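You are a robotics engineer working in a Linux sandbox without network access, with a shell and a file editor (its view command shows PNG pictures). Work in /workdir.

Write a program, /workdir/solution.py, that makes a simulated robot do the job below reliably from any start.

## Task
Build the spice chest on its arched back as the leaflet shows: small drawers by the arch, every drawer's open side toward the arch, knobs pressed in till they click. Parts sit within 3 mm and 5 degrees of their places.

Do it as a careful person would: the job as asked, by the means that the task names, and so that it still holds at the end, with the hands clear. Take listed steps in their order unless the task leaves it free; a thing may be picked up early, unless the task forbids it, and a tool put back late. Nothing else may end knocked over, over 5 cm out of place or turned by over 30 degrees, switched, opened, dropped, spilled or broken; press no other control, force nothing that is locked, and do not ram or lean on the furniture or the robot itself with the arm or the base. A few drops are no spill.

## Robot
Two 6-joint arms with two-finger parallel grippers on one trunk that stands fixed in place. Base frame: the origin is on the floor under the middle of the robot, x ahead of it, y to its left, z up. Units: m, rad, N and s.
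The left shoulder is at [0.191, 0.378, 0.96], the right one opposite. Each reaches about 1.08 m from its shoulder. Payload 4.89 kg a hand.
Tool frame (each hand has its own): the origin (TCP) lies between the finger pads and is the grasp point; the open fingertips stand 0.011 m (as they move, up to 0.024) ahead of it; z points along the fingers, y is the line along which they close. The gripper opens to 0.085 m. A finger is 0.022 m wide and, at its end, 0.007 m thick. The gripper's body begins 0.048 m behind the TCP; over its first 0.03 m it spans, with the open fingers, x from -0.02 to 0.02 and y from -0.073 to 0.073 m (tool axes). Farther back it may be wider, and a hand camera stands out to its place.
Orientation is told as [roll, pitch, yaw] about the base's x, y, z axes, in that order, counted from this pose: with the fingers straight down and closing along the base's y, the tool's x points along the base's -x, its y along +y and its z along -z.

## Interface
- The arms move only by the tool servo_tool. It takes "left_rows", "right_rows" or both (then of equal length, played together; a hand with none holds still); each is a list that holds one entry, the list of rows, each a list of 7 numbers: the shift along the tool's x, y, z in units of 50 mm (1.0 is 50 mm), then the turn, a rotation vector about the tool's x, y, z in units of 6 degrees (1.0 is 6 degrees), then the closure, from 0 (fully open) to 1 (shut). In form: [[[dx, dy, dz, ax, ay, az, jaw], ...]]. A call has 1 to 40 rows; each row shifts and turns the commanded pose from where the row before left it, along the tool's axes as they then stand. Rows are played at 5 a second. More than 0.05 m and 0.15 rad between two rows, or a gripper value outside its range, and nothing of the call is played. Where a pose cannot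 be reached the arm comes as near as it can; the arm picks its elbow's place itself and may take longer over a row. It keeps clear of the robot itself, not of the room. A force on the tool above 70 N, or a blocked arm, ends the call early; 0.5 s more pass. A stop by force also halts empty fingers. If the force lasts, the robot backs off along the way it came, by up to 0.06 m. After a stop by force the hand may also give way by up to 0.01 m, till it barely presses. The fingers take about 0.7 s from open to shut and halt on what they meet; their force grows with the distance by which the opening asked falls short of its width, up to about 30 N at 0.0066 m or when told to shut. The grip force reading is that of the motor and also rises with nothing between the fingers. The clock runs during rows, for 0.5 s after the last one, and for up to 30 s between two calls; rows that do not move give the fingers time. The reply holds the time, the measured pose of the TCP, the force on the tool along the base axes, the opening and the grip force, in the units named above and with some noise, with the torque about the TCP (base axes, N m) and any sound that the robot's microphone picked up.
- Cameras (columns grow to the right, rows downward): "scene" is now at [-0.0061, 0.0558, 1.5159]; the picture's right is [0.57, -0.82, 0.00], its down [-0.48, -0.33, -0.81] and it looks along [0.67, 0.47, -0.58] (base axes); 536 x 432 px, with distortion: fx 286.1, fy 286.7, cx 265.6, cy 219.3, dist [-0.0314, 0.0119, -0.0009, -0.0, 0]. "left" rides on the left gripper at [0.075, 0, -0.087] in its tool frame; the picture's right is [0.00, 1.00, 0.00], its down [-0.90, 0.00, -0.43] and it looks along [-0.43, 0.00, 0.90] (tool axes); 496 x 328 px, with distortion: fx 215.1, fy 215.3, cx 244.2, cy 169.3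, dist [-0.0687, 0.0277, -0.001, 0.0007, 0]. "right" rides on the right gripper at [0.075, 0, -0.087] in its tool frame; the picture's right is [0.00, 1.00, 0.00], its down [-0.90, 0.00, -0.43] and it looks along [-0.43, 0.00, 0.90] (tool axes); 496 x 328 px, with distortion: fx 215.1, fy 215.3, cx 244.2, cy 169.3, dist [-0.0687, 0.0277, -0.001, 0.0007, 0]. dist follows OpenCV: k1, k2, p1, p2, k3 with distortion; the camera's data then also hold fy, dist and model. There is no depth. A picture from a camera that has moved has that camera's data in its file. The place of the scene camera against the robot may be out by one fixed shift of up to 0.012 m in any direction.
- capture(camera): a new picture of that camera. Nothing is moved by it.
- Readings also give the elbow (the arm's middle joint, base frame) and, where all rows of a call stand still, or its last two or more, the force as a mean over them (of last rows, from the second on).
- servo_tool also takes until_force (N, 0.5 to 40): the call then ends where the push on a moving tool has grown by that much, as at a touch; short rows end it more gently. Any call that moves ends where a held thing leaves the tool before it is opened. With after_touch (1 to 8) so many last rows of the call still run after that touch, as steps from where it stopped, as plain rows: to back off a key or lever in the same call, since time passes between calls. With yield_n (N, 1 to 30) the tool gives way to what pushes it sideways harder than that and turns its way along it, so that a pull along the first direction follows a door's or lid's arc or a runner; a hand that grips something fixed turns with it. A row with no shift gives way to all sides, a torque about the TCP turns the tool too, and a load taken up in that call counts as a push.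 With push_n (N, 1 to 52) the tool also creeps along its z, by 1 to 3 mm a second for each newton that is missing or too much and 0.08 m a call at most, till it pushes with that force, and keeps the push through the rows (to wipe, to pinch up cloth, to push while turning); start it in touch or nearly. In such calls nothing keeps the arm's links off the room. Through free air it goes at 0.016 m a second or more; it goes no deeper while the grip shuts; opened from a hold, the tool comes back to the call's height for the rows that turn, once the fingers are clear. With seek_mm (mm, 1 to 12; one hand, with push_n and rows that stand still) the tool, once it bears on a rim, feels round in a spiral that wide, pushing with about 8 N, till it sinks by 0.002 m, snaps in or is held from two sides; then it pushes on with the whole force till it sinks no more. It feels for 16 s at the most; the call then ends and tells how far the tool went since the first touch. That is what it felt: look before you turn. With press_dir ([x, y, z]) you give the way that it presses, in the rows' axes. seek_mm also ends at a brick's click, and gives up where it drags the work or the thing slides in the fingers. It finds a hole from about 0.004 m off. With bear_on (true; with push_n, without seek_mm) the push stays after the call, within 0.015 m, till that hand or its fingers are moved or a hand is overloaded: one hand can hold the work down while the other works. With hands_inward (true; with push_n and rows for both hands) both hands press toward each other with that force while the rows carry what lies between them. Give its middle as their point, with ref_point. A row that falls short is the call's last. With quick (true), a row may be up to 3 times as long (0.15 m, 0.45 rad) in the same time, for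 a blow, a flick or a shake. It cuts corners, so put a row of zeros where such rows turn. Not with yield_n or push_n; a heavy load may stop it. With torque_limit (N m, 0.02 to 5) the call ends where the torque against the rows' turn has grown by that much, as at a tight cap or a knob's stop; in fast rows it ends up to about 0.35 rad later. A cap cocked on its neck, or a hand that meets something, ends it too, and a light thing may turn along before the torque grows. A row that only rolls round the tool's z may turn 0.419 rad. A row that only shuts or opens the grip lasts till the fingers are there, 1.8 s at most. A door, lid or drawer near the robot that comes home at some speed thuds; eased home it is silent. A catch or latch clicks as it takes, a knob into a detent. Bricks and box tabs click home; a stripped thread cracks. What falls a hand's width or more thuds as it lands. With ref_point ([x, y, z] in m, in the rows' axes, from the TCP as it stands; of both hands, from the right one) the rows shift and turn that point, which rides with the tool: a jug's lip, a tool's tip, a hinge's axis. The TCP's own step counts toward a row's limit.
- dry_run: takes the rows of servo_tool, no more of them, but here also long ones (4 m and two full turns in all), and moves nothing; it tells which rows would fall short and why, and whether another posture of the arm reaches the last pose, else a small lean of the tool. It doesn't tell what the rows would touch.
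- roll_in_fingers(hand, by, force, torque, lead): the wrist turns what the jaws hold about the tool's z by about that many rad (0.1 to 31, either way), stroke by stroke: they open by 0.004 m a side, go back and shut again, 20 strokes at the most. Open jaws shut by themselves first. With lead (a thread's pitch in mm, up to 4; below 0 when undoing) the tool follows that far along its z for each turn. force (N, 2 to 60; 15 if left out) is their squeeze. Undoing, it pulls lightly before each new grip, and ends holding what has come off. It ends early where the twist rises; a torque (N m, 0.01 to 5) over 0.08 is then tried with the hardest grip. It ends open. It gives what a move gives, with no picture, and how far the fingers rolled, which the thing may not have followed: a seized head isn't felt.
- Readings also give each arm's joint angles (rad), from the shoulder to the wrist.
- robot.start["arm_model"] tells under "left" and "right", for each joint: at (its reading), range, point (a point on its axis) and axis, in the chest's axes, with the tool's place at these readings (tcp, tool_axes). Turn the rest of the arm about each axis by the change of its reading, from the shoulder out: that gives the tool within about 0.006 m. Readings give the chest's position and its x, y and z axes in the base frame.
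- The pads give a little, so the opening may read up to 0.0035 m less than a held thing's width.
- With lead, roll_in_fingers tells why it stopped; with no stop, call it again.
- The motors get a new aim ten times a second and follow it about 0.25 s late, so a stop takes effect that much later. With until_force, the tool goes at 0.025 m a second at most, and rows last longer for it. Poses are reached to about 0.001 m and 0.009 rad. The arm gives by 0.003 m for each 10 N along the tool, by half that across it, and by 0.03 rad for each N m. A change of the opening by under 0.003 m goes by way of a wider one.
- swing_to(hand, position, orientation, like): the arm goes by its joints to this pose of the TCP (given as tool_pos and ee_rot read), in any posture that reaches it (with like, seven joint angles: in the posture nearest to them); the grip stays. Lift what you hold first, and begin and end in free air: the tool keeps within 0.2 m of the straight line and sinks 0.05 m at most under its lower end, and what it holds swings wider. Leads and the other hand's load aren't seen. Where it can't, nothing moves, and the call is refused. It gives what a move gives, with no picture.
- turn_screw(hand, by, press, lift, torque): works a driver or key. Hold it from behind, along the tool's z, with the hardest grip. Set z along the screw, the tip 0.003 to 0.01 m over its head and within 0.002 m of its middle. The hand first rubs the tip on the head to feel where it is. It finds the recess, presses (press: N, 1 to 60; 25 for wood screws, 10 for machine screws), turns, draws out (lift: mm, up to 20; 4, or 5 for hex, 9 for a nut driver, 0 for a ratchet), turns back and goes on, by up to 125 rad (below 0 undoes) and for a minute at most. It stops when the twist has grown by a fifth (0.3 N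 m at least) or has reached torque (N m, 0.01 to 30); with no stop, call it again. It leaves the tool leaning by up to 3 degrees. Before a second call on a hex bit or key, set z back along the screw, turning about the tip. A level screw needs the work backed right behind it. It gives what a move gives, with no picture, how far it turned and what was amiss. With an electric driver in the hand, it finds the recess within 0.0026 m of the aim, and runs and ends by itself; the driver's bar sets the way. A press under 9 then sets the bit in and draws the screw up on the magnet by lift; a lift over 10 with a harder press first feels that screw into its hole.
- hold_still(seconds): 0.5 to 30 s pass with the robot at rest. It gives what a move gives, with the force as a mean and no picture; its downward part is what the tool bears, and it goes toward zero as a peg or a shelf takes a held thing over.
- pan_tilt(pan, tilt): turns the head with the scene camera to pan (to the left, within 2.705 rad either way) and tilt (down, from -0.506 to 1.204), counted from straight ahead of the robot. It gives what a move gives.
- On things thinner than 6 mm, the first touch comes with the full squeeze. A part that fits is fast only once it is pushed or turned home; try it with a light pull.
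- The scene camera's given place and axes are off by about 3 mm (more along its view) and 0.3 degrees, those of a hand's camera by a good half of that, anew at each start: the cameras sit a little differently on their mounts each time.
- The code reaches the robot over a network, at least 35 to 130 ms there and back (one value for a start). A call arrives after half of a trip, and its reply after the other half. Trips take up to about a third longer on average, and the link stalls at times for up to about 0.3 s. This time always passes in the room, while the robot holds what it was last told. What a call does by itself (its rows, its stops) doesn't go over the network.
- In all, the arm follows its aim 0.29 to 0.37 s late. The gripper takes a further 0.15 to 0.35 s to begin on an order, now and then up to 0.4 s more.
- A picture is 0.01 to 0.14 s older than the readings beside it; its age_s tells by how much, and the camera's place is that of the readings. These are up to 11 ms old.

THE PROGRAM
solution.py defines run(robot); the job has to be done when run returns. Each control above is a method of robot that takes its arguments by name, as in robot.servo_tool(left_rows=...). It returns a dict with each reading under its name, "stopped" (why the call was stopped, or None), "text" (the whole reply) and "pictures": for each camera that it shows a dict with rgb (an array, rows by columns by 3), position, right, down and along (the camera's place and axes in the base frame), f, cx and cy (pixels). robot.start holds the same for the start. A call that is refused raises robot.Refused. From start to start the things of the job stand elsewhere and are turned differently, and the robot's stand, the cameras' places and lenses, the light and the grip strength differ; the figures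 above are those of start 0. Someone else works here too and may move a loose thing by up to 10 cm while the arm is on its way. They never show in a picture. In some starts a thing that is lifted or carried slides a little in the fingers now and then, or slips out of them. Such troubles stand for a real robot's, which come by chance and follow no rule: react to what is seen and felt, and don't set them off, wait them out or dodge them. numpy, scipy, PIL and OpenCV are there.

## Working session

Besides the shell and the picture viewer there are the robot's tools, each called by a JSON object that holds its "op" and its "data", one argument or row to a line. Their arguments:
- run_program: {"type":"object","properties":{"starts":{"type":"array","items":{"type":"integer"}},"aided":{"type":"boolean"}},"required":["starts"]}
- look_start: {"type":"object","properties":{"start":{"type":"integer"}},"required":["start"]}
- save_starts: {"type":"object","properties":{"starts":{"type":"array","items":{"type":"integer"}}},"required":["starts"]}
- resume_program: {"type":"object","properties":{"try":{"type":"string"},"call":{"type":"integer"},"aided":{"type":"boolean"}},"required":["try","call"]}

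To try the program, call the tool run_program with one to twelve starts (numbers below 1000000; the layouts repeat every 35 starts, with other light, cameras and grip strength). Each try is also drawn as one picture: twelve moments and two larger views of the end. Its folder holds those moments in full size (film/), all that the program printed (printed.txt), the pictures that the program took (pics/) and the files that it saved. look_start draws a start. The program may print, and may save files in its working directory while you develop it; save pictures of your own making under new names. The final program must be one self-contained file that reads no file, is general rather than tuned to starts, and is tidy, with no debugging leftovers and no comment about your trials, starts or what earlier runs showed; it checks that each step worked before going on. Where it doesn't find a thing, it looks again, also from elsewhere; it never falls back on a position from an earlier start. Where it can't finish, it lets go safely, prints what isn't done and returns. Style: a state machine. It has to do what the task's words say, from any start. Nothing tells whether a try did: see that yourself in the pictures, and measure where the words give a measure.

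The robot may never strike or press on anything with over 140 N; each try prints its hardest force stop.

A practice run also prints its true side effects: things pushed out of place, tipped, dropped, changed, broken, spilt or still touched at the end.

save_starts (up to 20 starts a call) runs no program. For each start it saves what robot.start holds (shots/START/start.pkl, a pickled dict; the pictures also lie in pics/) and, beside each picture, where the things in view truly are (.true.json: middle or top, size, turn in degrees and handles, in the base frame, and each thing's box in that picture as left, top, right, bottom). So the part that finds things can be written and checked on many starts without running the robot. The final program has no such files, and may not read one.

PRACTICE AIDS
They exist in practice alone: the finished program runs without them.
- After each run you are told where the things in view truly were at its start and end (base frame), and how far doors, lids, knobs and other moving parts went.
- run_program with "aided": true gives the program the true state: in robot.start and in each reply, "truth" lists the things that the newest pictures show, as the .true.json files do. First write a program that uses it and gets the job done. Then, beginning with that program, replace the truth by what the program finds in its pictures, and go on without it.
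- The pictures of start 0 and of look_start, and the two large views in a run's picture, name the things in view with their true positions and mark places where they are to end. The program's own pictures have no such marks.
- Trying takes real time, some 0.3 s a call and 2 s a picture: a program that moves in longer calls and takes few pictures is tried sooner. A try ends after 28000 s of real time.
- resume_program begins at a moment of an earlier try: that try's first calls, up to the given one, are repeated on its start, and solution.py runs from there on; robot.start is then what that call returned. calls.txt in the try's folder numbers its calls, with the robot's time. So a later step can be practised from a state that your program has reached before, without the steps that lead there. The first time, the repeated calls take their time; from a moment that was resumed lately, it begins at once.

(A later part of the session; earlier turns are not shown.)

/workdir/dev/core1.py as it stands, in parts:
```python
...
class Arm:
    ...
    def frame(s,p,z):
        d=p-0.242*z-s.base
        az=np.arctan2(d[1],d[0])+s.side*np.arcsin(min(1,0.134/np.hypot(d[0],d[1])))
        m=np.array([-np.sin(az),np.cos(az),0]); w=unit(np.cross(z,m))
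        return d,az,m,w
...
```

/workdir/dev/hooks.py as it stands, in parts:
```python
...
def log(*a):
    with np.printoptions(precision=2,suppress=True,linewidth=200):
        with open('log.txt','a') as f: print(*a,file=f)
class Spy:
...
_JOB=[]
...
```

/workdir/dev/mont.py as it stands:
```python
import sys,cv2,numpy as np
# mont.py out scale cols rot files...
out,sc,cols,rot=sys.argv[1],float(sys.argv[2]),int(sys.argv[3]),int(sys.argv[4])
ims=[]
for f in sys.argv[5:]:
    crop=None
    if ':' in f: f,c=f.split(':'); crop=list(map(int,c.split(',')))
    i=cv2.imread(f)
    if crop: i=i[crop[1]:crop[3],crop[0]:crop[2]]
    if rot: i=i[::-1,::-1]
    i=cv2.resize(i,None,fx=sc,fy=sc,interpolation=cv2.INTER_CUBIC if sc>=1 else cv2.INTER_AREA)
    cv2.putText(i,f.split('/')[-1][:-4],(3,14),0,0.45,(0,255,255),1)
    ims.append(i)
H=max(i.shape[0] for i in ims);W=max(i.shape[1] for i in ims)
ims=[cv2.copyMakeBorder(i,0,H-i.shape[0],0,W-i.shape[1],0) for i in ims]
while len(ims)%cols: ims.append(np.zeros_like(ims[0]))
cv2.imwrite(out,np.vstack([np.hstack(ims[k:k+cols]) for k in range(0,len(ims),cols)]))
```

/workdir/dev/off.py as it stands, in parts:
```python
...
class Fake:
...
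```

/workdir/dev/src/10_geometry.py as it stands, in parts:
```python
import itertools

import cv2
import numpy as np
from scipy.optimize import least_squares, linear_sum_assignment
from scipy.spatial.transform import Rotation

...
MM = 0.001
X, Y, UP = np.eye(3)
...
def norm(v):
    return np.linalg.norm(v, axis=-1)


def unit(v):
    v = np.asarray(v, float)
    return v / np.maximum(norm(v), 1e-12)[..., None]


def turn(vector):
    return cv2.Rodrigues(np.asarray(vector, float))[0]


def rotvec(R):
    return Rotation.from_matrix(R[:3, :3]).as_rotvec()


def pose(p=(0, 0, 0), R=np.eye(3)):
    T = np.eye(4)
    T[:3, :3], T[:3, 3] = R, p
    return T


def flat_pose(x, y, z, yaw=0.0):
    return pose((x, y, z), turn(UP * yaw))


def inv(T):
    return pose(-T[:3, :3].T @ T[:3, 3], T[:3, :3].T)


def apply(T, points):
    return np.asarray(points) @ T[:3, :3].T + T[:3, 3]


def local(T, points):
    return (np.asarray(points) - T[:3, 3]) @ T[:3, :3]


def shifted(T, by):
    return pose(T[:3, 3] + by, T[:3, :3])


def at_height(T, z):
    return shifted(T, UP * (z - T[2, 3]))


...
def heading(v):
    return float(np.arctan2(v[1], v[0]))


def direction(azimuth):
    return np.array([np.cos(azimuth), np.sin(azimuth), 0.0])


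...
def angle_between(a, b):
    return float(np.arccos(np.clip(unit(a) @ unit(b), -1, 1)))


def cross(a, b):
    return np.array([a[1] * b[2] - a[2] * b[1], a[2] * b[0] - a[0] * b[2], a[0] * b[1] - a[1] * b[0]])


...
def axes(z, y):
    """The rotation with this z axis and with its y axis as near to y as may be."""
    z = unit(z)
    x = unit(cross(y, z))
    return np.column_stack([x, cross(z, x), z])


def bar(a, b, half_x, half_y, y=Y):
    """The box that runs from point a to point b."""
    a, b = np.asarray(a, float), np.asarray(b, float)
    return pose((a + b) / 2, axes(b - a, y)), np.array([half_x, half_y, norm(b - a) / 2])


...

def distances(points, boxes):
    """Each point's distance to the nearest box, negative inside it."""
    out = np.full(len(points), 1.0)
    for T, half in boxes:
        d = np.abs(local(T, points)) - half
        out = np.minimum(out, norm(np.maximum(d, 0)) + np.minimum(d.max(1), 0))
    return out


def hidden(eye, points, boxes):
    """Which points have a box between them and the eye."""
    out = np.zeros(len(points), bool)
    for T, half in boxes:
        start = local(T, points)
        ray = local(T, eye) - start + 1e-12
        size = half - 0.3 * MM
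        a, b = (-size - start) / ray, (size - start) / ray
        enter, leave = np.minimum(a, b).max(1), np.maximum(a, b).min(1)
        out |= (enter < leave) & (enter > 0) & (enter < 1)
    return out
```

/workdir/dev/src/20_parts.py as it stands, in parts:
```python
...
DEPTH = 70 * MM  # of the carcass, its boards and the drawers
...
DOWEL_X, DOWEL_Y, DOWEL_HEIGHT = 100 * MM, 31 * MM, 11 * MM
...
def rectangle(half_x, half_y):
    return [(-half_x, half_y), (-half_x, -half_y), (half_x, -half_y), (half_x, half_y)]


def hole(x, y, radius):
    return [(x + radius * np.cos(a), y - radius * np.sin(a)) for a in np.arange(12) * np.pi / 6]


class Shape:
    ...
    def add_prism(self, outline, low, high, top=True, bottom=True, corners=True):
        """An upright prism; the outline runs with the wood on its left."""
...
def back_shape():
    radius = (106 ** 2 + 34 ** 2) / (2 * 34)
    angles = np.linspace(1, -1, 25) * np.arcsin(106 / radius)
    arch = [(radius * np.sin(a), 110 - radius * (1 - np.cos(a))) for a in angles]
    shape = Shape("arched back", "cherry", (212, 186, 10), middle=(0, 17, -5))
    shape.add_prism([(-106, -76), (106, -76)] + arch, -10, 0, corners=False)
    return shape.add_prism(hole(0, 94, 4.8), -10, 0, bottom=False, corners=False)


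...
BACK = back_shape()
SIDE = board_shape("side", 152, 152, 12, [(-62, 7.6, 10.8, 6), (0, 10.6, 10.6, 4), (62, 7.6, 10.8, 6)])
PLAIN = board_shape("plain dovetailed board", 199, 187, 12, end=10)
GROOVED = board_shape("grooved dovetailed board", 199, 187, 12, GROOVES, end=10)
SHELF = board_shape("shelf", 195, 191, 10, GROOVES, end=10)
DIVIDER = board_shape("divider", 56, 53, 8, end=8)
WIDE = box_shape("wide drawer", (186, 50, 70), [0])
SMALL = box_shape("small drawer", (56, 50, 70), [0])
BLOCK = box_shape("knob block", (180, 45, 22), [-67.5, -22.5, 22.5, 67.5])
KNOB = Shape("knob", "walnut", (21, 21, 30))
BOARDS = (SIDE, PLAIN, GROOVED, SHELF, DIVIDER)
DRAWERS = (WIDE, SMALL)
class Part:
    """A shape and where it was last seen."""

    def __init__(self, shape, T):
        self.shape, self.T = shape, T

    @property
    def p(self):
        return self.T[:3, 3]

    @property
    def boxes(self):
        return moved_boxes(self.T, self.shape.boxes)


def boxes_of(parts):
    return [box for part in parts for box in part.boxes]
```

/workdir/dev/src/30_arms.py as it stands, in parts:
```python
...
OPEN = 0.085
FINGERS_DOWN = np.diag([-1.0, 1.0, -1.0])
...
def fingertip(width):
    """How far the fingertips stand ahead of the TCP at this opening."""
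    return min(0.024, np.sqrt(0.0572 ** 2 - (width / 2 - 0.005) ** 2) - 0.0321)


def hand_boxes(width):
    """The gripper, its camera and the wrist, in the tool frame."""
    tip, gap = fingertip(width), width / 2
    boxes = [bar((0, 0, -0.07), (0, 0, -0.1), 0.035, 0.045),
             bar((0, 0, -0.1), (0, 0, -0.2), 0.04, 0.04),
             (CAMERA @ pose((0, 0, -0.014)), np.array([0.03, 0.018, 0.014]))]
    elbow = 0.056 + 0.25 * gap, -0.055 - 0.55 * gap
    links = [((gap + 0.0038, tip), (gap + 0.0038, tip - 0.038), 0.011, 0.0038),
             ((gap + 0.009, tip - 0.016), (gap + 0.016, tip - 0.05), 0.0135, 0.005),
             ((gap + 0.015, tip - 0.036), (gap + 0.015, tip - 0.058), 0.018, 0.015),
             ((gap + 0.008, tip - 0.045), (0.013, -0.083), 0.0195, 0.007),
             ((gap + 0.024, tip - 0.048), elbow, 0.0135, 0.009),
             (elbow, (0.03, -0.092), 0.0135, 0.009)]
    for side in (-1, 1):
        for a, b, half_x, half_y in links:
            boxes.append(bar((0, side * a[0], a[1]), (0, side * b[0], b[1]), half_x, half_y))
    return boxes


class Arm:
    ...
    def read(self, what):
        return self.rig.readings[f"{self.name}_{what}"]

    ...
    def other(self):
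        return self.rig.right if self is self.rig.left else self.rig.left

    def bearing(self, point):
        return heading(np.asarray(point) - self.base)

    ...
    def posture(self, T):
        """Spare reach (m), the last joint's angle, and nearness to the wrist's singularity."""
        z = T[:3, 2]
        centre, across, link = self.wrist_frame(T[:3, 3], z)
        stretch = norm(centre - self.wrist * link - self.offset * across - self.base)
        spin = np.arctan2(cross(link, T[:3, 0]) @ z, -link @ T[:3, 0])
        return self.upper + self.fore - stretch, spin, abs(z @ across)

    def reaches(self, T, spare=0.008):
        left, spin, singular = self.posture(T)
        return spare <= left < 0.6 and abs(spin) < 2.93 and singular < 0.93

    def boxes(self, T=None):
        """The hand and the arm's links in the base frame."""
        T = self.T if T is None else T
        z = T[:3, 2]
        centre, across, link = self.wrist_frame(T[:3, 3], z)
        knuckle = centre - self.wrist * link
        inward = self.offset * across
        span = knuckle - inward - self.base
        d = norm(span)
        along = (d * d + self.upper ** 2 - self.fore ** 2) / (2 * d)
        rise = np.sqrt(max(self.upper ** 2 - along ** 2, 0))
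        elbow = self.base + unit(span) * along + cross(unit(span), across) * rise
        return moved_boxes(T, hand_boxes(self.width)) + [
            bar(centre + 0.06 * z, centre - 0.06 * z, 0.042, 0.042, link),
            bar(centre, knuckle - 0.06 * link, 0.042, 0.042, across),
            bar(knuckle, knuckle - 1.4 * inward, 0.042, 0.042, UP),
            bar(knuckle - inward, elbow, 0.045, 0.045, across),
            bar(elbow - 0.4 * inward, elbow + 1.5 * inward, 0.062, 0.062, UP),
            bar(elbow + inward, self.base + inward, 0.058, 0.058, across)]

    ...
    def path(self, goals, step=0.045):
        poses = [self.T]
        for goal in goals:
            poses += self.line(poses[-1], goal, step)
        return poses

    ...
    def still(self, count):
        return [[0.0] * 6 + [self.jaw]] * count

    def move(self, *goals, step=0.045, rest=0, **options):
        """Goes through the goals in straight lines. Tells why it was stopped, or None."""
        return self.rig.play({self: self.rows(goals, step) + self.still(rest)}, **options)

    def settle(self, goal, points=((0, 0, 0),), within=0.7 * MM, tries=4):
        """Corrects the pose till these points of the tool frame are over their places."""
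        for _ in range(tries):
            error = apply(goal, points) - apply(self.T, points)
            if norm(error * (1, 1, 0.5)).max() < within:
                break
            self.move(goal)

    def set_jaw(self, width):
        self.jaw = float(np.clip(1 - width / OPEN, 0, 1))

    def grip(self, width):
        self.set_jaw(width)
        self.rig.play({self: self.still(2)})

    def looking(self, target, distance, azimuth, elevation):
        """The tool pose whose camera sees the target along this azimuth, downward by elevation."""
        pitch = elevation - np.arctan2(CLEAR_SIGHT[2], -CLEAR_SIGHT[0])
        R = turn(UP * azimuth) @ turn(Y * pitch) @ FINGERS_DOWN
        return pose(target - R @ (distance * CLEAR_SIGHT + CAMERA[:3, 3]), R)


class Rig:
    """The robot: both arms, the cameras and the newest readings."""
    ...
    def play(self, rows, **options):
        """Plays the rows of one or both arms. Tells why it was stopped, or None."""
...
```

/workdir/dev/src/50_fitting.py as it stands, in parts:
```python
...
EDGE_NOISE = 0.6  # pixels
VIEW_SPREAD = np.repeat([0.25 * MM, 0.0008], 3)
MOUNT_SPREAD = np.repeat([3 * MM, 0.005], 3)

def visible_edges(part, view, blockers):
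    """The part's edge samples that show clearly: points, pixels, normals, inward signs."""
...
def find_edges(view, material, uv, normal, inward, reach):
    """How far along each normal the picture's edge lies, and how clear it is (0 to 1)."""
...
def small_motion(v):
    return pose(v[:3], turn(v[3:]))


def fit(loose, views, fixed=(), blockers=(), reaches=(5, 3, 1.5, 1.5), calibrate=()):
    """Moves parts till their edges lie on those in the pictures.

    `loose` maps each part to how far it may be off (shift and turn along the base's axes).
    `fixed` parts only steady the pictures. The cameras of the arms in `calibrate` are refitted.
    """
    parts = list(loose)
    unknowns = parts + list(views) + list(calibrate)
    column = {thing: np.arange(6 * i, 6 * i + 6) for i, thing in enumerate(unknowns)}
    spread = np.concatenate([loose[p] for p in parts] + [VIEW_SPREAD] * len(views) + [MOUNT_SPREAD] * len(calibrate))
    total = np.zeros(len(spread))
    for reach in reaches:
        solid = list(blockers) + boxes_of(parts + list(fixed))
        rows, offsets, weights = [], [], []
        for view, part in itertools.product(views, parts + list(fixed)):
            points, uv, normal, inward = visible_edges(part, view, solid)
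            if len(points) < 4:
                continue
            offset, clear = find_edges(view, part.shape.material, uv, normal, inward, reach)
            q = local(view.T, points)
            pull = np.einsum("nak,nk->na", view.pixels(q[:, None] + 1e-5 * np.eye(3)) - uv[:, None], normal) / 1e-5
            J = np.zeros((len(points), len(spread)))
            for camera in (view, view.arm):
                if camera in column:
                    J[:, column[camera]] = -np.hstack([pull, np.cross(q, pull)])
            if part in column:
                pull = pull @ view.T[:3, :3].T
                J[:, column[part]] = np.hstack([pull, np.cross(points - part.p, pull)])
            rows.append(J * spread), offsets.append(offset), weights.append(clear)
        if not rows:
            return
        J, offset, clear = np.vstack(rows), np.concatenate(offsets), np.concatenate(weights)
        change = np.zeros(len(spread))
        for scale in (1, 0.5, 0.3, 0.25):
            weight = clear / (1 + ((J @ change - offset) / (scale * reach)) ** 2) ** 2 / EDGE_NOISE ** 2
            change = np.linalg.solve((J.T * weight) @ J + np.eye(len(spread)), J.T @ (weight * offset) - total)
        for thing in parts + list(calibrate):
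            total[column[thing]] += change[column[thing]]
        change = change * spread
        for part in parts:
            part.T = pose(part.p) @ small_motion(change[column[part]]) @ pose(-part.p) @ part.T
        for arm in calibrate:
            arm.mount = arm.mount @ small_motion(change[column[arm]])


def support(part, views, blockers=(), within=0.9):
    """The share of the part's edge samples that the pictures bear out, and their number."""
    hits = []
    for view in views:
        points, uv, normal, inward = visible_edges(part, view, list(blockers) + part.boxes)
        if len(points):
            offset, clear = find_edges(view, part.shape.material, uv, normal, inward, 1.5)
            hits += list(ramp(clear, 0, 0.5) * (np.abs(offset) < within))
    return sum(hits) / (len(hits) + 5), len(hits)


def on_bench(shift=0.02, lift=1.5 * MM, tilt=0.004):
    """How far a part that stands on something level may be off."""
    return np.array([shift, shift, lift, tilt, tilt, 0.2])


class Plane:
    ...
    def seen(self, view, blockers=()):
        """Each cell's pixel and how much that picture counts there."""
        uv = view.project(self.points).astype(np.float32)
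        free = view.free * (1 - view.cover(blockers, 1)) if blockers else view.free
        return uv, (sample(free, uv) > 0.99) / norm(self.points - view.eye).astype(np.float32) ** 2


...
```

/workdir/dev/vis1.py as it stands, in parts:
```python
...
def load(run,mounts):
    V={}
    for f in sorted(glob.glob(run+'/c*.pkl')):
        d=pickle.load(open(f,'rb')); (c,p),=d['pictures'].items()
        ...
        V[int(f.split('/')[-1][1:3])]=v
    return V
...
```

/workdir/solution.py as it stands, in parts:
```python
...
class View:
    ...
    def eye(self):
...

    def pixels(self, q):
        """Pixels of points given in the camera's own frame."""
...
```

{"op": "run_program", "data": {
  "starts": [3]
}}

```text
start 3: the program ran to its end; ended at 88 s after 64 calls; force stops 0; side effects: none; picture: runs/010_start3/film.png
truly, at the start (base frame, m): arched chest back middle [0.888, 0.063, 0.75], turned -3.0 degrees; chest side middle [0.705, 0.312, 0.781], turned -180.0 degrees; chest side middle [0.75, 0.312, 0.781], turned -180.0 degrees; plain dovetailed board middle [0.795, 0.312, 0.781], turned -90.0 degrees; grooved dovetailed board middle [0.84, 0.312, 0.781], turned -90.0 degrees; chest shelf board middle [0.885, 0.312, 0.781], turned -90.0 degrees; chest divider middle [0.93, 0.357, 0.781], turned 0.0 degrees; chest divider middle [0.93, 0.267, 0.781], turned 0.0 degrees; wide spice drawer middle [0.702, -0.193, 0.775], turned -96.0 degrees; small spice drawer middle [0.703, 0.006, 0.775], turned -81.0 degrees; small spice drawer middle [0.821, -0.192, 0.775], turned 177.0 degrees; small spice drawer middle [0.802, -0.338, 0.775], turned 152.0 degrees; walnut drawer knob middle [0.965, -0.111, 0.755], turned 159.0 degrees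; walnut drawer knob middle [0.977, -0.16, 0.755], turned -118.0 degrees; walnut drawer knob middle [0.865, -0.27, 0.755], turned 96.0 degrees; walnut drawer knob middle [0.938, -0.348, 0.755], turned -9.0 degrees
truly, at the end (base frame, m): arched chest back middle [0.888, 0.063, 0.75], turned -3.0 degrees; chest side middle [0.705, 0.312, 0.781], turned -180.0 degrees; chest side middle [0.75, 0.312, 0.781], turned -180.0 degrees; plain dovetailed board middle [0.795, 0.312, 0.781], turned -90.0 degrees; grooved dovetailed board middle [0.84, 0.312, 0.781], turned -90.0 degrees; chest shelf board middle [0.885, 0.312, 0.781], turned -90.0 degrees; chest divider middle [0.93, 0.357, 0.781], turned 0.0 degrees; chest divider middle [0.93, 0.267, 0.781], turned 0.0 degrees; wide spice drawer middle [0.702, -0.193, 0.775], turned -96.0 degrees; small spice drawer middle [0.703, 0.006, 0.775], turned -81.0 degrees; small spice drawer middle [0.821, -0.192, 0.775], turned 177.0 degrees; small spice drawer middle [0.802, -0.338, 0.775], turned 152.0 degrees; walnut drawer knob middle [0.965, -0.111, 0.755], turned 159.0 degrees; walnut drawer knob middle [0.977, -0.16, 0.755], turned -118.0 degrees; walnut drawer knob middle [0.865, -0.27, 0.755], turned 96.0 degrees; walnut drawer knob middle [0.938, -0.348, 0.755], turned -9.0 degrees
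```

```bash
cd /workdir && grep '^E' runs/010_start3/log.txt | sed 's/  */ /g'
```

```text
E first cmd [0. 0. 0.] [0. 0. 0.] err [-0.1 -1.4 -0.3] [ 0. 0. -0.]
E rest cmd [0. 0. 0.] [0. 0. 0.] err [-0.1 -1.2 -0.3] [0. 0. 2.]
E up0 cmd [0. 0. 0.] [0. 0. 0.] err [-0.1 -1.2 -0.3] [0. 0. 2.]
E up0 cmd [ 0.3 -0.2 0. ] [ 1. -0. 2.] err [ 0.7 -0.9 -0.4] [-1. 2. -2.]
E up0 cmd [ 0.6 -0.4 0. ] [ 2. -0. 4.] err [ 0.4 -0.8 -0.2] [-2. 0. -4.]
E up0 cmd [ 0.9 -0.6 0. ] [3. 0. 6.] err [ 0.1 -0.5 -0.3] [-3. -0. -6.]
E up0 cmd [ 1.2 -0.8 0. ] [ 4. -0. 8.] err [-0.2 -0.4 -0.3] [-4.02 1.98 1. ]
E up0 cmd [ 1.5 -1. 0. ] [ 5. -0. 10.] err [ 0.3 -0.2 0.5] [-5. -0.02 -1. ]
E up0.004 cmd [0. 0. 0.] [ 0. 0. -0.] err [-0.1 -0.4 0.8] [-0. -0. 0.]
E up0.004 cmd [ 0.3 -0.2 0. ] [ 1. -0. 2.] err [ 0.6 -0.1 0.5] [-1. 1. -2.]
E up0.004 cmd [ 0.6 -0.4 0. ] [ 2. -0. 4.] err [0.3 0.1 0.1] [-2. 1. -4.]
E up0.004 cmd [ 0.9 -0.6 0. ] [ 3. -0. 6.] err [0. 0.2 0.2] [-3. 1. -6.]
E up0.004 cmd [ 1.2 -0.8 0. ] [ 4. -0. 8.] err [ 0.7 -0.5 -0.1] [-4.02 1.98 1. ]
E up0.004 cmd [ 1.5 -1. 0. ] [ 5. -0. 10.] err [0.3 0.9 0.3] [ 4. 0.06 -2. ]
E up0.012 cmd [0. 0. 0.] [ 0. 0. -0.] err [-0.7 -0.2 0.6] [-0. -0. 0.]
E up0.012 cmd [ 0.3 -0.2 0. ] [ 1. -0. 2.] err [-1.2 -0.3 -0.1] [-1. 0. -2.]
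E up0.012 cmd [ 0.6 -0.4 0. ] [ 2. -0. 4.] err [-1.5 -0.2 -0.4] [-2. 0. -4.]
E up0.012 cmd [ 0.9 -0.6 0. ] [ 3. -0. 6.] err [-0.8 0.1 -0.4] [-3. 0. -6.]
E up0.012 cmd [ 1.2 -0.8 0. ] [ 4. -0. 8.] err [0.3 0.2 0.5] [ 3.01 -1.96 -1. ]
E up0.012 cmd [ 1.5 -1. 0. ] [ 5. -0. 10.] err [-0.3 0.4 0.8] [ 0.02 -1.97 -3. ]
E up0.04 cmd [0. 0. 0.] [ 0. 0. -0.] err [-0.8 0. 1.9] [-3. 0. -1.]
E up0.04 cmd [ 0.3 -0.2 0. ] [ 1. -0. 2.] err [-1.2 0.2 1.6] [-3. -0. -3.]
E up0.04 cmd [ 0.6 -0.4 0. ] [ 2. -0. 4.] err [-1.2 -0.5 -0.4] [-4. -0. -5.]
E up0.04 cmd [ 0.9 -0.6 0. ] [ 3. -0. 6.] err [-1.5 -1.5 0. ] [-0. 0.01 -1. ]
E up0.04 cmd [ 1.2 -0.8 0. ] [ 4. -0. 8.] err [-0.1 -1.8 1.2] [-1. 0.01 -3. ]
E up0.04 cmd [ 1.5 -1. 0. ] [ 5. -0. 10.] err [ 0.3 -0.7 -1. ] [-2. 0.01 -5. ]
E rot0.03 cmd [0. 0. 0.] [ 0. 0. -0.] err [ 0.1 -0.8 -0.3] [ 4. -0.01 -5. ]
E rot0.03 cmd [ 0.3 -0.2 0. ] [ 1. -0. 2.] err [-0.1 -0.4 0.8] [ 2. 0. -2.]
E rot0.03 cmd [ 0.6 -0.4 0. ] [ 2. -0. 4.] err [ 0.5 -0.2 -0.2] [ 0.99 2.01 -1. ]
E rot0.03 cmd [ 0.9 -0.6 0. ] [ 3. -0. 6.] err [ 0.2 0. -0.3] [-0.01 2.01 -3. ]
E rot0.03 cmd [ 1.2 -0.8 0. ] [ 4. -0. 8.] err [-0.1 0.1 -0.3] [-1.01 2.01 -3. ]
E rot0.03 cmd [ 1.5 -1. 0. ] [ 5. -0. 10.] err [-0.5 0.3 -0.3] [-2.02 2.01 -3. ]
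E rot0.1 cmd [0. 0. 0.] [ 0. 0. -0.] err [ 0.2 -0.7 -0.3] [ 4. 2. -2.]
E rot0.1 cmd [ 0.3 -0.2 0. ] [ 1. -0. 2.] err [-0.2 -0.6 -0.1] [ 3. 2. -4.]
E rot0.1 cmd [ 0.6 -0.4 0. ] [ 2. -0. 4.] err [ 0.1 -0.4 -0.1] [1.99 2.01 1. ]
E rot0.1 cmd [ 0.9 -0.6 0. ] [ 3. -0. 6.] err [-0.2 -0.3 0. ] [ 0.99 2.01 -3. ]
E rot0.1 cmd [ 1.2 -0.8 0. ] [ 4. -0. 8.] err [-0.5 -0.2 0.8] [-1.02 2.01 2. ]
E rot0.1 cmd [ 1.5 -1. 0. ] [ 5. -0. 10.] err [ 0. -0.3 -0.4] [-1.02 2.02 -3. ]
E down0.001 cmd [ 0. 0. -5.2] [ 0. 0. -0.] err [-0.2 -0.1 -0.2] [ 3. 2. -2.]
E down0.001 cmd [ 0. 0. -10.4] [ 0. 0. -0.] err [-0.1 -0.8 -0.5] [ 3. 2. -2.]
E down0.001 cmd [ 0. 0. -15.6] [ 0. 0. -0.] err [-0.6 -0.7 0.5] [ 3. 2. -2.]
E down0.001 cmd [ 0. 0. -20.8] [ 0. 0. -0.] err [-0.7 0.2 0. ] [ 3. 2. -2.]
E down0.001 cmd [ 0. 0. -26.] [ 0. 0. -0.] err [-0.3 0.1 -1. ] [ 3. 2. -2.]
E down0.002 cmd [ 0. 0. -5.2] [ 0. 0. -0.] err [-0.3 -0.1 -1.5] [ 3. 2. -2.]
E down0.002 cmd [ 0. 0. -10.4] [ 0. 0. -0.] err [-0.3 -0.2 -0.5] [ 3. 2. -2.]
E down0.002 cmd [ 0. 0. -15.6] [ 0. 0. -0.] err [-0.2 -0.3 -0.3] [ 3. 2. -2.]
E down0.002 cmd [ 0. 0. -20.8] [ 0. 0. -0.] err [-0.3 -0.3 -0.4] [ 3. 2. -2.]
E down0.002 cmd [ 0. 0. -26.] [ 0. 0. -0.] err [-0.2 -0.3 -0.2] [ 3. 2. -2.]
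E down0.005 cmd [ 0. 0. -5.2] [ 0. 0. -0.] err [-0.2 -0.4 -0.2] [ 3. 2. -2.]
E down0.005 cmd [ 0. 0. -10.4] [ 0. 0. -0.] err [-0.4 0.5 0.6] [ 3. 2. -3.]
E down0.005 cmd [ 0. 0. -15.6] [ 0. 0. -0.] err [ 0.6 0.1 -0.6] [ 3. 2. -2.]
E down0.005 cmd [ 0. 0. -20.8] [ 0. 0. -0.] err [ 0.7 0.2 -0.2] [ 3. 2. -2.]
E down0.005 cmd [ 0. 0. -26.] [ 0. 0. -0.] err [ 0.7 -0.5 0.3] [ 3. 2. -2.]
E far cmd [ 21.91 -46.04 -27.54] [-193.39 125.31 1238.27] err [-1.01 -0.66 -0.76] [-1.46 2.58 0.3 ]
E far cmd [17.06 45.9 2.62] [ 174.03 126.34 -1491.78] err [-0.16 -0.2 -0.82] [ 2.12 0.41 -2.69]
E far cmd [ 57.18 -93.28 13.78] [-129.74 145.27 124.38] err [-0.68 -0.22 0.22] [ 2.32 -0.34 1.16]
E far cmd [-32.05 -15.46 -28.3 ] [-150.29 68.25 441.57] err [-0.45 -0.14 -1.1 ] [ 2. 0.4 -1.3]
E far cmd [ 18.46 -23.26 29.83] [192.33 74.22 451.38] err [-0.26 -0.84 -1.53] [ 1.26 -3.49 2.13]
E far cmd [ 30.15 -22.22 -21.89] [ 88.6 10.14 -569.27] err [ 0.65 0.62 -0.91] [ 2.67 -3.05 -2.87]
E far cmd [-2.27 77.9 26.04] [ -56.88 28.61 -534.39] err [-1.23 0.2 0.86] [ 0.37 -0.71 -1.06]
E far cmd [ 15.09 -32.42 -6.5 ] [ 156.11 -109.14 369.56] err [ 0.81 0.92 -0.6 ] [ 2.13 1.72 -3.3 ]
```

```bash
cd /workdir && python3 - <<'E'
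import pickle,numpy as np
exec(open('dev/off.py').read())
for s in [0,1,2,3,6,12,14,18,25,31,33,35,36]:
    d=pickle.load(open(f'shots/{s}/start.pkl','rb'))
    r=Fake(); r.start=d; rig=Rig(r)
    print(s,d['left_tool_pos'],d['left_ee_rot'],d['right_tool_pos'],d['head pan, tilt'],d['chest position'],np.array(rig.left.posture(rig.left.T)))
a=rig.left; print(a.upper,a.fore,a.wrist,a.tool,a.offset,rig.right.offset)
E
python3 dev/mont.py v/a.png 1 3 0 shots/{12,3,25}/pics/000_scene.png
```

```text
0 [0.3508, 0.8889, 1.0562] [0.0, 0.0, 0.0] [0.4715, 0.0504, 1.0715] [0.609, 0.623] [-0.0001, -0.0, 0.96] [ 0.27 -1.26  0.  ]
1 [0.6261, 0.1939, 1.0554] [0.0, 0.0, 0.0] [0.6276, -0.2864, 1.0073] [-0.281, 0.747] [-0.0, -0.0002, 0.9599] [0.22 0.16 0.  ]
2 [0.2936, 0.5187, 1.0414] [0.001, 0.0, 0.0] [0.6698, -0.2777, 0.9929] [-0.065, 0.747] [-0.0001, 0.0, 0.96] [ 0.47 -0.96  0.  ]
3 [0.6318, 0.2537, 1.0107] [0.0, 0.0, 0.0] [0.6215, -0.1616, 0.9792] [0.035, 0.757] [-0.0002, -0.0002, 0.9601] [0.25 0.06 0.  ]
6 [0.5394, 0.1526, 0.9888] [0.0, 0.0, 0.0] [0.5224, -0.3093, 1.051] [-0.077, 0.782] [0.0, -0.0, 0.96] [0.31 0.26 0.  ]
12 [0.6022, 0.3231, 1.06] [0.0, 0.0, 0.0] [0.5242, -0.1973, 1.0656] [-0.007, 0.599] [-0.0001, 0.0, 0.9599] [ 0.26 -0.07  0.  ]
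14 [0.6241, 0.2941, 1.0795] [0.0, 0.0, 0.0] [0.6037, -0.1919, 1.0669] [0.002, 0.81] [-0.0001, -0.0, 0.9599] [ 0.23 -0.01  0.  ]
18 [0.5942, 0.354, 1.0163] [0.0, 0.0, 0.0] [0.5189, -0.2123, 1.0184] [0.075, 0.78] [-0.0002, -0.0001, 0.9601] [ 0.3  -0.13  0.  ]
25 [0.5722, 0.3765, 1.0794] [0.0, 0.0, 0.0] [0.5346, -0.1688, 1.0405] [0.145, 0.796] [-0.0001, -0.0, 0.96] [ 0.28 -0.18  0.  ]
31 [0.5813, 0.3239, 1.0551] [0.0, 0.0, 0.0] [0.6567, -0.2382, 1.0305] [0.068, 0.784] [0.0002, -0.0001, 0.9602] [ 0.28 -0.07  0.  ]
33 [0.6039, 0.2325, 1.0516] [0.0, 0.0, 0.0] [0.5984, -0.3153, 0.9846] [-0.148, 0.649] [0.0001, 0.0001, 0.9601] [0.25 0.1  0.  ]
35 [0.4155, 0.4768, 0.9976] [0.0, 0.0, 0.0] [0.5602, 0.0095, 1.0173] [0.565, 0.794] [-0.0, -0.0, 0.9599] [ 0.45 -0.54  0.  ]
36 [0.5414, 0.1442, 1.0835] [0.0, 0.0, 0.0] [0.6536, -0.292, 0.9793] [-0.171, 0.754] [-0.0, 0.0, 0.9598] [0.25 0.28 0.  ]
0.4250351096757303 0.3920023918280667 0.10002540999999995 0.24203711 -0.13398326999999996 0.13401978
```

View /workdir/v/a.png

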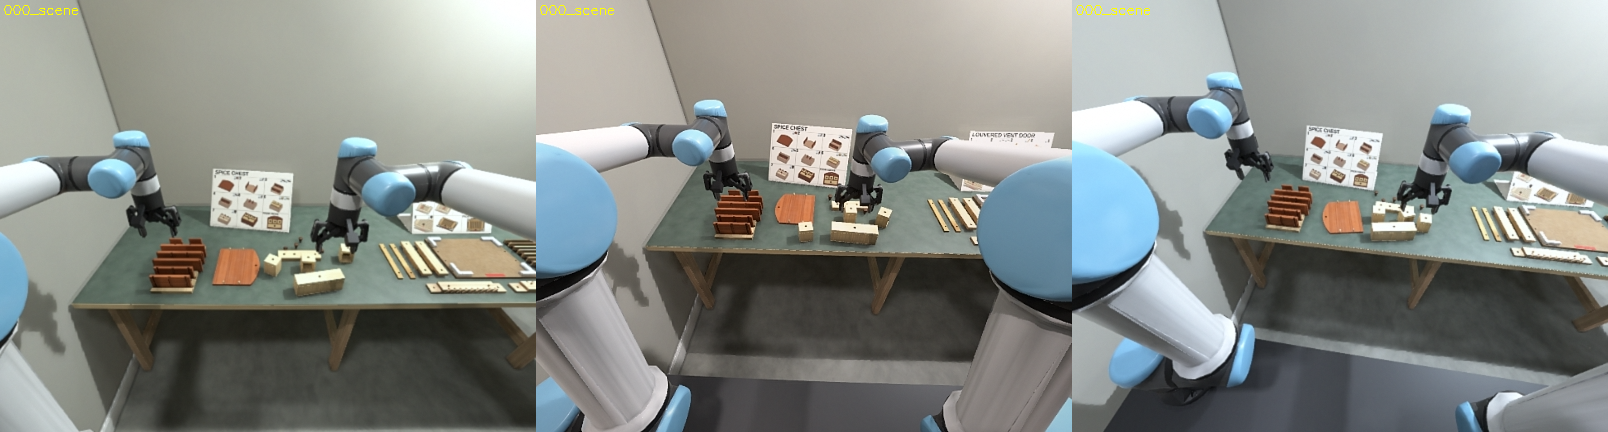

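```bash
cd /workdir && python3 - <<'E'
import re
def sub(f,a,b):
    s=open(f).read(); assert s.count(a)==1,(f,a,s.count(a)); open(f,'w').write(s.replace(a,b))
g='dev/src/10_geometry.py'
sub(g,'import itertools\n','import functools\nimport itertools\nfrom collections import Counter, namedtuple\n')
sub(g,'from scipy.optimize import least_squares, linear_sum_assignment\n','from scipy.linalg import block_diag\n')
s=open(g).read(); i=s.index('def distances'); j=s.index('def hidden')
s=s[:i]+'''def clearance(boxes, others, enough=0.05):
    """The least gap between two sets of boxes, by separating axes; negative in overlap."""
    if not boxes or not others:
        return enough
    (A, a), (B, b) = (map(np.array, zip(*group)) for group in (boxes, others))
    i, j = np.nonzero(norm(A[:, None, :3, 3] - B[:, :3, 3]) < norm(a)[:, None] + norm(b) + enough)
    U, V = A[i, :3, :3], B[j, :3, :3]
    skew = np.cross(U[..., None], V[:, :, None], axis=1).reshape(-1, 3, 9) + 1e-9
    ways = unit(np.concatenate([U, V, skew], 2).transpose(0, 2, 1))
    apart = np.abs(ways @ (A[i] - B[j])[:, :3, 3:])
    gaps = apart - np.abs(ways @ U) @ a[i, :, None] - np.abs(ways @ V) @ b[j, :, None]
    return gaps.max(1).min(initial=enough)


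'''+s[j:]
open(g,'w').write(s)
p='dev/src/20_parts.py'
sub(p,'(180, 45, 22)','(190, 48, 22)')
sub(p,'''    """A shape and where it was last seen."""

    def __init__(self, shape, T):
        self.shape, self.T = shape, T
''','''    """A shape and where it was last seen. It moves with its carrier: a hand or the back."""

    def __init__(self, shape, T):
        self.shape, self.offset, self.carrier = shape, T, None

    @property
    def T(self):
        return self.carrier.T @ self.offset if self.carrier else self.offset

    @T.setter
    def T(self, T):
        self.offset = inv(self.carrier.T) @ T if self.carrier else T

    def ride(self, carrier):
        self.carrier, self.T = carrier, self.T
''')
sub(p,'''    return shape.add_prism(hole(0, 94''','''    for x, y in rectangle(DOWEL_X, DOWEL_Y):
        shape.boxes.append(bar((x, y, 0), (x, y, DOWEL_HEIGHT), 3 * MM, 3 * MM))
    return shape.add_prism(hole(0, 94''')
a='dev/src/30_arms.py'
sub(a,'def hand_boxes(width):','@functools.lru_cache(maxsize=None)\ndef hand_boxes(width):')
sub(a,'bar((0, 0, -0.07), (0, 0, -0.1), 0.035, 0.045)','bar((0, 0, -0.062), (0, 0, -0.1), 0.036, 0.045)')
sub(a,'def boxes(self, T=None):','def boxes(self, T=None, width=None):')
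sub(a,'''        T = self.T if T is None else T
''','''        T = self.T if T is None else T
        width = self.width if width is None else width
''')
sub(a,'hand_boxes(self.width))','hand_boxes(round(width, 3)))')
f='dev/src/50_fitting.py'
s=open(f).read(); i=s.index('def fit('); j=s.index('def support')
s=s[:i]+'''def fit(loose, views, fixed=(), blockers=(), reaches=(5, 3, 1.5, 1.5), calibrate=()):
    """Moves parts till their edges lie on those in the pictures.

    `loose` maps each part to how far it may be off. `fixed` parts steady the pictures and
    their carriers. The cameras of the arms in `calibrate` are refitted as well.
    """
    parts = list(loose) + list(fixed)
    spreads = {**loose, **dict.fromkeys(views, VIEW_SPREAD), **dict.fromkeys(calibrate, MOUNT_SPREAD)}
    column = {thing: np.arange(6 * i, 6 * i + 6) for i, thing in enumerate(spreads)}
    total = np.zeros(6 * len(spreads))
    for reach in reaches:
        solid = list(blockers) + boxes_of(parts)
        terms = []
        for view, part in itertools.product(views, parts):
            points, uv, normal, inward = visible_edges(part, view, solid)
            if len(points) < 4:
                continue
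            q = local(view.T, points)
            pull = np.einsum("nak,nk->na", view.pixels(q[:, None] + 1e-5 * np.eye(3)) - uv[:, None], normal) / 1e-5
            slopes = dict.fromkeys((view, view.arm), -np.hstack([pull, np.cross(q, pull)]))
            pull = pull @ view.T[:3, :3].T
            for body in loose.keys() & {part, part.carrier}:
                slopes[body] = np.hstack([pull, np.cross(points - body.p, pull)])
            things = [thing for thing in slopes if thing in column]
            terms.append((np.concatenate([column[thing] for thing in things]),
                          np.hstack([slopes[thing] @ spreads[thing] for thing in things]),
                          *find_edges(view, part.shape.material, uv, normal, inward, reach)))
        change = np.zeros(len(total))
        for scale in (1, 0.5, 0.3, 0.25):
            H, b = np.eye(len(total)), -total
            for own, J, offset, clear in terms:
                weight = clear / (1 + ((J @ change[own] - offset) / (scale * reach)) ** 2) ** 2 / EDGE_NOISE ** 2
                H[np.ix_(own, own)] += (J.T * weight) @ J
                b[own] += J.T @ (weight * offset)
            change = np.linalg.solve(H, b)
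        for part in loose:
            total[column[part]] += change[column[part]]
            part.T = pose(part.p) @ small_motion(loose[part] @ change[column[part]]) @ pose(-part.p) @ part.T
        for arm in calibrate:
            total[column[arm]] += change[column[arm]]
            arm.mount = arm.mount @ small_motion(MOUNT_SPREAD @ change[column[arm]])


'''+s[j:]
s=s.replace('np.repeat([0.25 * MM, 0.0008], 3)','np.diag(np.repeat([0.3 * MM, 0.001], 3))').replace('np.repeat([3 * MM, 0.005], 3)','np.diag(np.repeat([3 * MM, 0.005], 3))')
s=s.replace('''    return np.array([shift, shift, lift, tilt, tilt, 0.2])
''','''    return np.diag([shift, shift, lift, tilt, tilt, 10 * shift])


def in_hand(arm):
    """How far a part between two flat pads may be off."""
    R = arm.T[:3, :3]
    return block_diag(R, R) @ np.diag([5 * MM, MM, 5 * MM, 0.015, 0.1, 0.01])
''')
open(f,'w').write(s)
E
cat > dev/src/60_bench.py <<'E'
# --------------------------------------------------------------------------------------
# The bench: what is known of the things on it, and moving the arms among them.
# --------------------------------------------------------------------------------------

ROOM = 12 * MM  # kept free around a travelling hand and its load


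class Trouble(Exception):
    """A step did not work out."""


class Bench:
    def __init__(self, rig):
        self.rig = rig
        self.frame = np.eye(4)  # on the table top amid the kit, with x away from the robot
        self.back = None
        self.parts = []  # all that was found, be it loose, in a hand or built in
        self.fixtures = []  # boxes: the rack, and fences round the room that is known to be free

    @property
    def z(self):
        return self.frame[2, 3]

    def carried_by(self, carrier):
        return [part for part in self.parts if part.carrier is carrier]

    def others(self, *parts):
        return boxes_of(part for part in self.parts if part not in parts)

    def obstacles(self, arm, but=()):
        table = self.frame @ pose((0, 0, -0.05)), np.array([0.4, 1.2, 0.05])
        return [table] + self.fixtures + self.others(*self.carried_by(arm), *but)

    def body(self, arm, T, width=None):
        """The arm and its load with the tool at T."""
        load = [Part(part.shape, T @ part.offset) for part in self.carried_by(arm)]
        return arm.boxes(T, width) + boxes_of(load)

    def route(self, arm, goal):
        """Waypoints to the goal that keep clear of everything, or None."""
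        start, obstacles = arm.T, self.obstacles(arm) + arm.other.boxes()
        ends = [(T[:3, 3], clearance(self.body(arm, T), obstacles) - MM) for T in (start, goal)]

        def free(T):
            needed = min([ROOM] + [room for p, room in ends if norm(T[:3, 3] - p) < 0.06])
            return arm.reaches(T, 0) and clearance(self.body(arm, T), obstacles) > needed

        def raised(T, z, inward):
            toward_base = -direction(arm.bearing(T[:3, 3]))
            T = shifted(at_height(T, z), inward * toward_base)
            return shifted(T, 1.2 * max(0, 0.012 - arm.posture(T)[0]) * toward_base)

        top = max(start[2, 3], goal[2, 3])
        detours = [[raised(T, top + lift, inward) for T in (start, goal)]
                   for inward in (0, 0.1) for lift in (0, 0.04, 0.1, 0.18, 0.28)]
        for detour in [[]] + detours:
            if all(map(free, arm.path(detour + [goal], 0.025)[1:])):
                return detour + [goal]
        return None

    def go(self, arm, goal, rest=0):
        """Takes the hand to the goal; the other arm makes way if it has to."""
        route = self.route(arm, goal)
        if not route or clearance(self.body(arm, goal), arm.other.boxes()) < ROOM:
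            self.park(arm.other)
            route = self.route(arm, goal)
        self.follow(arm, route, rest)

    @staticmethod
    def follow(arm, route, rest=0):
        if not route:
            raise Trouble(f"no free way for the {arm.name} arm")
        if arm.move(*route, rest=rest) or norm(arm.T[:3, 3] - route[-1][:3, 3]) > 0.015:
            raise Trouble(f"the {arm.name} arm was stopped on its way")

    def park(self, arm):
        aside = apply(self.frame, (0, 0.3 if arm is self.rig.left else -0.3, 0))
        azimuth = arm.bearing(aside)
        goal = at_height(pose(arm.base + 0.5 * direction(azimuth), turn(UP * azimuth) @ FINGERS_DOWN), self.z + 0.3)
        if norm(goal[:3, 3] - arm.T[:3, 3]) > 0.02:
            self.follow(arm, self.route(arm, goal))

    def vantage(self, arm, target, distance, azimuths, elevation, avoid=()):
        """The free pose whose view of the target is most like the one asked for, or None."""
        obstacles = self.obstacles(arm) + list(avoid)
        changes = itertools.product(np.arange(-8, 9) * 0.25, (0, -0.15, 0.15, -0.35, 0.35, -0.6), (1, 1.3, 1.7))
        for aside, steeper, farther in sorted(changes, key=lambda c: abs(c[0]) + 2 * abs(c[1]) + 1.5 * c[2]):
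            for azimuth in azimuths:
                T = arm.looking(target, distance * farther, azimuth + aside, elevation + steeper)
                if arm.reaches(T, 0.015) and clearance(self.body(arm, T, OPEN), obstacles) > 1.5 * ROOM:
                    return T
        return None

    def look(self, arm, target, distance, azimuths, elevation, avoid=()):
        """Takes an open hand's camera to a vantage. Gives its view in a list, which may be empty."""
        T = self.vantage(arm, target, distance, azimuths, elevation, avoid)
        if T is None:
            return []
        arm.set_jaw(OPEN)
        self.go(arm, T, rest=1)
        return [self.rig.view(arm)]

    def nearest_arm(self, point):
        return min(self.rig.arms, key=lambda arm: norm(arm.base - point))


E
cat >> dev/hooks.py <<'E'
def show(T): return '(%.1f %.1f %.1f) yaw %.2f tilt %.2f'%(*(T[:3,3]*1e3),np.degrees(heading(T[:3,0])),np.degrees(angle_between(T[:3,2],UP)))
def dev6(A,B):
    D=inv(A)@B; return '[%.1f %.1f %.1f]mm [%.0f %.0f %.0f]mrad'%(*(D[:3,3]*1e3),*(rotvec(D)*1e3))
_binit=Bench.__init__
def _bench_init(self,rig):
    _binit(self,rig); _JOB[:]=[self]
Bench.__init__=_bench_init
Bench.dev_state=lambda s:{'frame':s.frame,'fixtures':s.fixtures,'parts':[(p.shape.name,p.T,'back' if isinstance(p.carrier,Part) else p.carrier and p.carrier.name) for p in s.parts]}
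E
cat > dev/head.py <<'E'
import os
os.environ['OPENBLAS_NUM_THREADS']='1'
E
cat > dev/exp_mech.py <<'E'
def truth_parts(tr):
    out=[]
    for t in tr:
        n=t['name']; c=np.array(t['centre']); yaw=np.radians(t['yaw'])
        sh=next((s for k,s in (('back',BACK),('chest side',SIDE),('plain',PLAIN),('grooved',GROOVED),('shelf',SHELF),('divider',DIVIDER),('wide',WIDE),('small',SMALL),('block',BLOCK),('knob',KNOB)) if k in n),None)
        if sh is None or any(norm(p.c-c)<.002 for p in out): continue
        if sh in(SIDE,DIVIDER): yaw-=np.pi/2
        T=flat_pose(*c,yaw)
        if sh is BACK: T=T@pose((0,-.017,0))
        p=Part(sh,T); p.c=c; p.t=t; out.append(p)
    return out
def top_holds(part):
    sh=part.shape
    if sh is KNOB: cl=[direction(a) for a in np.arange(12)*np.pi/6]; pad=UP*0.008; d=.006
    elif sh in DRAWERS: cl=[Y,-Y]+([X,-X] if sh is SMALL else []); pad=UP*.029; d=.006
    else: cl=[Y,-Y]; pad=UP*.023; d=.012
    for tilt in (0,.15,-.15,.3,-.3,.5,-.5):
        for c in cl:
            a=turn(c*tilt)@-UP; w=2*np.abs(c*sh.half).max() if sh is not KNOB else .021
            yield abs(tilt),pose(pad+a*(d-fingertip(w)),axes(a,c)),w
def run(robot):
    cv2.setNumThreads(1)
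    robot=Spy(robot); rig=Rig(robot); L,R=rig.arms; b=Bench(rig)
    b.parts=truth_parts(robot.start['truth']); back=b.back=[p for p in b.parts if p.shape is BACK][0]
    b.frame=flat_pose(.8,0,.74)
    plain=[p for p in b.parts if p.shape is PLAIN][0]
    b.fixtures=[(flat_pose(plain.p[0]+.022,plain.p[1],.748),np.array([.14,.08,.008]))]
    for p in b.parts:
        if p.shape is GROOVED: p.T=p.T@flat_pose(0,0,0,np.pi)
    def truth(name):
        for t in rig.readings.get('truth',[]):
            if name in t['name']: log('   truth',t['name'],t['centre'],t['yaw'],t['tilt'])
    v=b.look(L,back.p,.3,[L.bearing(back.p)],1.1); fit({back:on_bench(lift=.0003)},v,blockers=b.others(back)); log('back',show(back.T))
    goal=shifted(back.T,(0.72-back.p[0],0,0))
    opts=[]
    for arm in rig.arms:
        for sx in(1,-1):
            for c in(Y,-Y):
                H=pose((sx*DOWEL_X,0,.003+fingertip(.068)),axes(-UP,c))
                if arm.reaches(shifted(back.T@H,UP*.03)) and arm.reaches(goal@H): opts.append((clearance(arm.boxes(back.T@H,.085),b.obstacles(arm,[back])[1:]),-abs(arm.posture(back.T@H)[1]),len(opts),arm,H))
    c,_,_,arm,H=max(opts); log('drag',c,arm.name)
    b.go(arm,shifted(back.T@H,UP*.03)); arm.move(back.T@H,step=.006,until_force=8); arm.grip(0); rig.view(arm)
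    arm.move(goal@H,step=.015); arm.grip(OPEN); arm.move(shifted(arm.T,UP*.04)); back.T=goal
    vs=[]
    for arm in(arm,arm.other):
        for az,el,d in((0,1.33,.24),(2.6,1.4,.24),(-1.4,1.33,.24),(0,.6,.24),(1.0*(1 if arm is L else -1),.7,.24)):
            vs+=b.look(arm,back.p,d,[arm.bearing(back.p)+az],el)
    fit({back:on_bench()},vs,blockers=b.others(back),reaches=(8,5,3,1.5,1.5),calibrate=rig.arms)
    log('back',show(back.T),[np.round(support(back,[v],b.others(back)),2) for v in vs],dev6(np.eye(4),L.mount),dev6(np.eye(4),R.mount)); truth('back')
    Z=.035
    places=[(SIDE,.1,0,Z,90),(SIDE,-.1,0,Z,-90),(PLAIN,0,-.062,Z,0),(GROOVED,0,.062,Z,180),(SHELF,0,0,Z,0),(DIVIDER,.03267,.0305,Z,90),(DIVIDER,-.03267,.0305,Z,90),
            (SMALL,.06533,.0305,Z,0),(SMALL,0,.0305,Z,0),(SMALL,-.06533,.0305,Z,0),(WIDE,0,-.0305,Z,0),(KNOB,0,-.0305,.075,0),(KNOB,0,.0305,.075,0)]
    for sh,x,y,z,yaw in places:
        P=flat_pose(x,y,z,np.radians(yaw)); log('=====',sh.name,x,y)
        part=min((p for p in b.parts if p.shape is sh and not p.carrier and p.t['tilt']<5),key=lambda p:p.p[0])
        entry=DOWEL_HEIGHT if sh is SIDE else .010 if sh is KNOB else DEPTH
        arm=b.nearest_arm(part.p); opts=[]
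        if sh is KNOB: part.T=pose(part.p,back.T[:3,:3])
        for cost,H,w in top_holds(part):
            A,B=part.T@H,back.T@P@H
            if arm.reaches(shifted(A,UP*.04)) and arm.reaches(shifted(B,UP*(entry+.02))):
                c=min(clearance(arm.boxes(A,w+.016),b.obstacles(arm,[part])),clearance(arm.boxes(shifted(B,UP*.02),w+.016),b.obstacles(arm,[part])))
                if c>.002: opts.append((cost+.02*abs(arm.posture(A)[1])+.02*abs(arm.posture(B)[1]),len(opts),H,w))
        if not opts: log('no grasp'); continue
        cost,_,H,w=min(opts)
        arm.set_jaw(w+.018); b.go(arm,shifted(part.T@H,UP*.04),rest=1); v=[rig.view(arm)]
        if sh is not KNOB:
            T0=part.T; fit({part:on_bench(.003,lift=.0005)},v,blockers=b.others(part),reaches=(8,4,2,1.5)); log('pre',dev6(T0,part.T),support(part,v,b.others(part)))
        arm.move(part.T@H,step=.01); arm.settle(part.T@H,within=.001); arm.grip(0); part.ride(arm)
        part.offset=shifted(part.offset,-Y*part.offset[1,3])
        arm.move(shifted(arm.T,UP*.03),step=.01)
        if sh is KNOB:
            b.go(arm,pose((.62,-.02,.98),arm.T[:3,:3]))
            for el in(.1,.35): b.look(arm.other,part.p,.17,[heading(arm.T[:3,0]),heading(-arm.T[:3,0])],el,arm.boxes())
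        tool=lambda h:shifted(back.T@P@inv(part.offset),UP*h)
        b.go(arm,tool(entry+.02),rest=1)
        ax=(back.T@P)[:3,1] if sh in BOARDS or sh is WIDE else arm.T[:3,0]
        vo=b.look(arm.other,part.p-UP*(.035 if sh is not KNOB else .01),.22,[heading(ax),heading(-ax)],.6,arm.boxes()+arm.boxes(tool(0)))
        built=b.carried_by(back); built=[p for p in built if p.shape is not KNOB]
        for k in range(2):
            v=[rig.view(arm)]+(vo if k==0 else [rig.view(arm.other)]); T0,B0=part.T,back.T
            fit({back:on_bench(.003,.001,.002),**({part:in_hand(arm)} if sh is not KNOB else {})},v,built,b.others(back,part,*built),reaches=(6,3,1.5,1.5))
            log('held',dev6(T0,part.T),'chest',dev6(B0,back.T),[np.round(support(q,[w_],b.others(q)),2) for q in(part,back) if q.shape is not KNOB for w_ in v])
            arm.move(tool(entry+.004),step=.01)
            feet=apply(part.offset,[sh.half*(1,0,-1),sh.half*(-1,0,-1)])
            arm.settle(tool(entry+.004),feet); log('before',dev6(back.T@P,part.T))
        stop=.016 if sh in DRAWERS else -.002
        h=lambda:part.p[2]-(back.T@P)[2,3]
        for attempt in range(3):
            s=arm.move(shifted(arm.T,UP*(stop-h())),step=.004,until_force=6 if attempt==0 else 15); log('down',dev6(back.T@P,part.T),arm.read('force'),arm.read('moment'))
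            if h()<stop+.004: break
            rig.view(arm.other)
            if attempt==0 and h()>entry-.004:
                rig.play({arm:arm.still(3)},push_n=8,seek_mm=3,press_dir=(arm.T[:3,:3].T@-UP).tolist()); log('seek',dev6(back.T@P,part.T),rig.readings['text'][:400])
        if sh not in DRAWERS:
            rig.play({arm:arm.still(8)},push_n=20,press_dir=(arm.T[:3,:3].T@-UP).tolist()); log('push',dev6(back.T@P,part.T),arm.read('force'),arm.read('moment'))
        rig.view(arm.other)
        arm.grip(w+.014); arm.move(shifted(arm.T,UP*.045)); part.ride(back); part.offset=P
        if sh is KNOB:
            arm.grip(0); arm.move(shifted(arm.T,-UP*.04),step=.004,until_force=5); rig.play({arm:arm.still(12)},push_n=40); log('press',arm.read('force')); arm.move(shifted(arm.T,UP*.045)); arm.grip(.04)
        v=[rig.view(arm),rig.view(arm.other)]; B0=back.T
        if sh is not KNOB:
            fit({back:on_bench(.003,.001,.002),part:on_bench(.002,.003,.03)},v,built,b.others(back,part,*built)); log('after',dev6(P,part.offset),'chest',dev6(B0,back.T),support(part,v,b.others(part))); part.offset=P
    for arm in(arm,arm.other): b.park(arm)
    rig.view()
E
cat > dev/mk.sh <<'E'
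#!/bin/sh
cd /workdir && cat dev/head.py dev/src/*.py dev/hooks.py "$@" > solution.py && python3 -c "import solution"
E
chmod +x dev/mk.sh; dev/mk.sh dev/exp_mech.py
```

```text
(no output)
```

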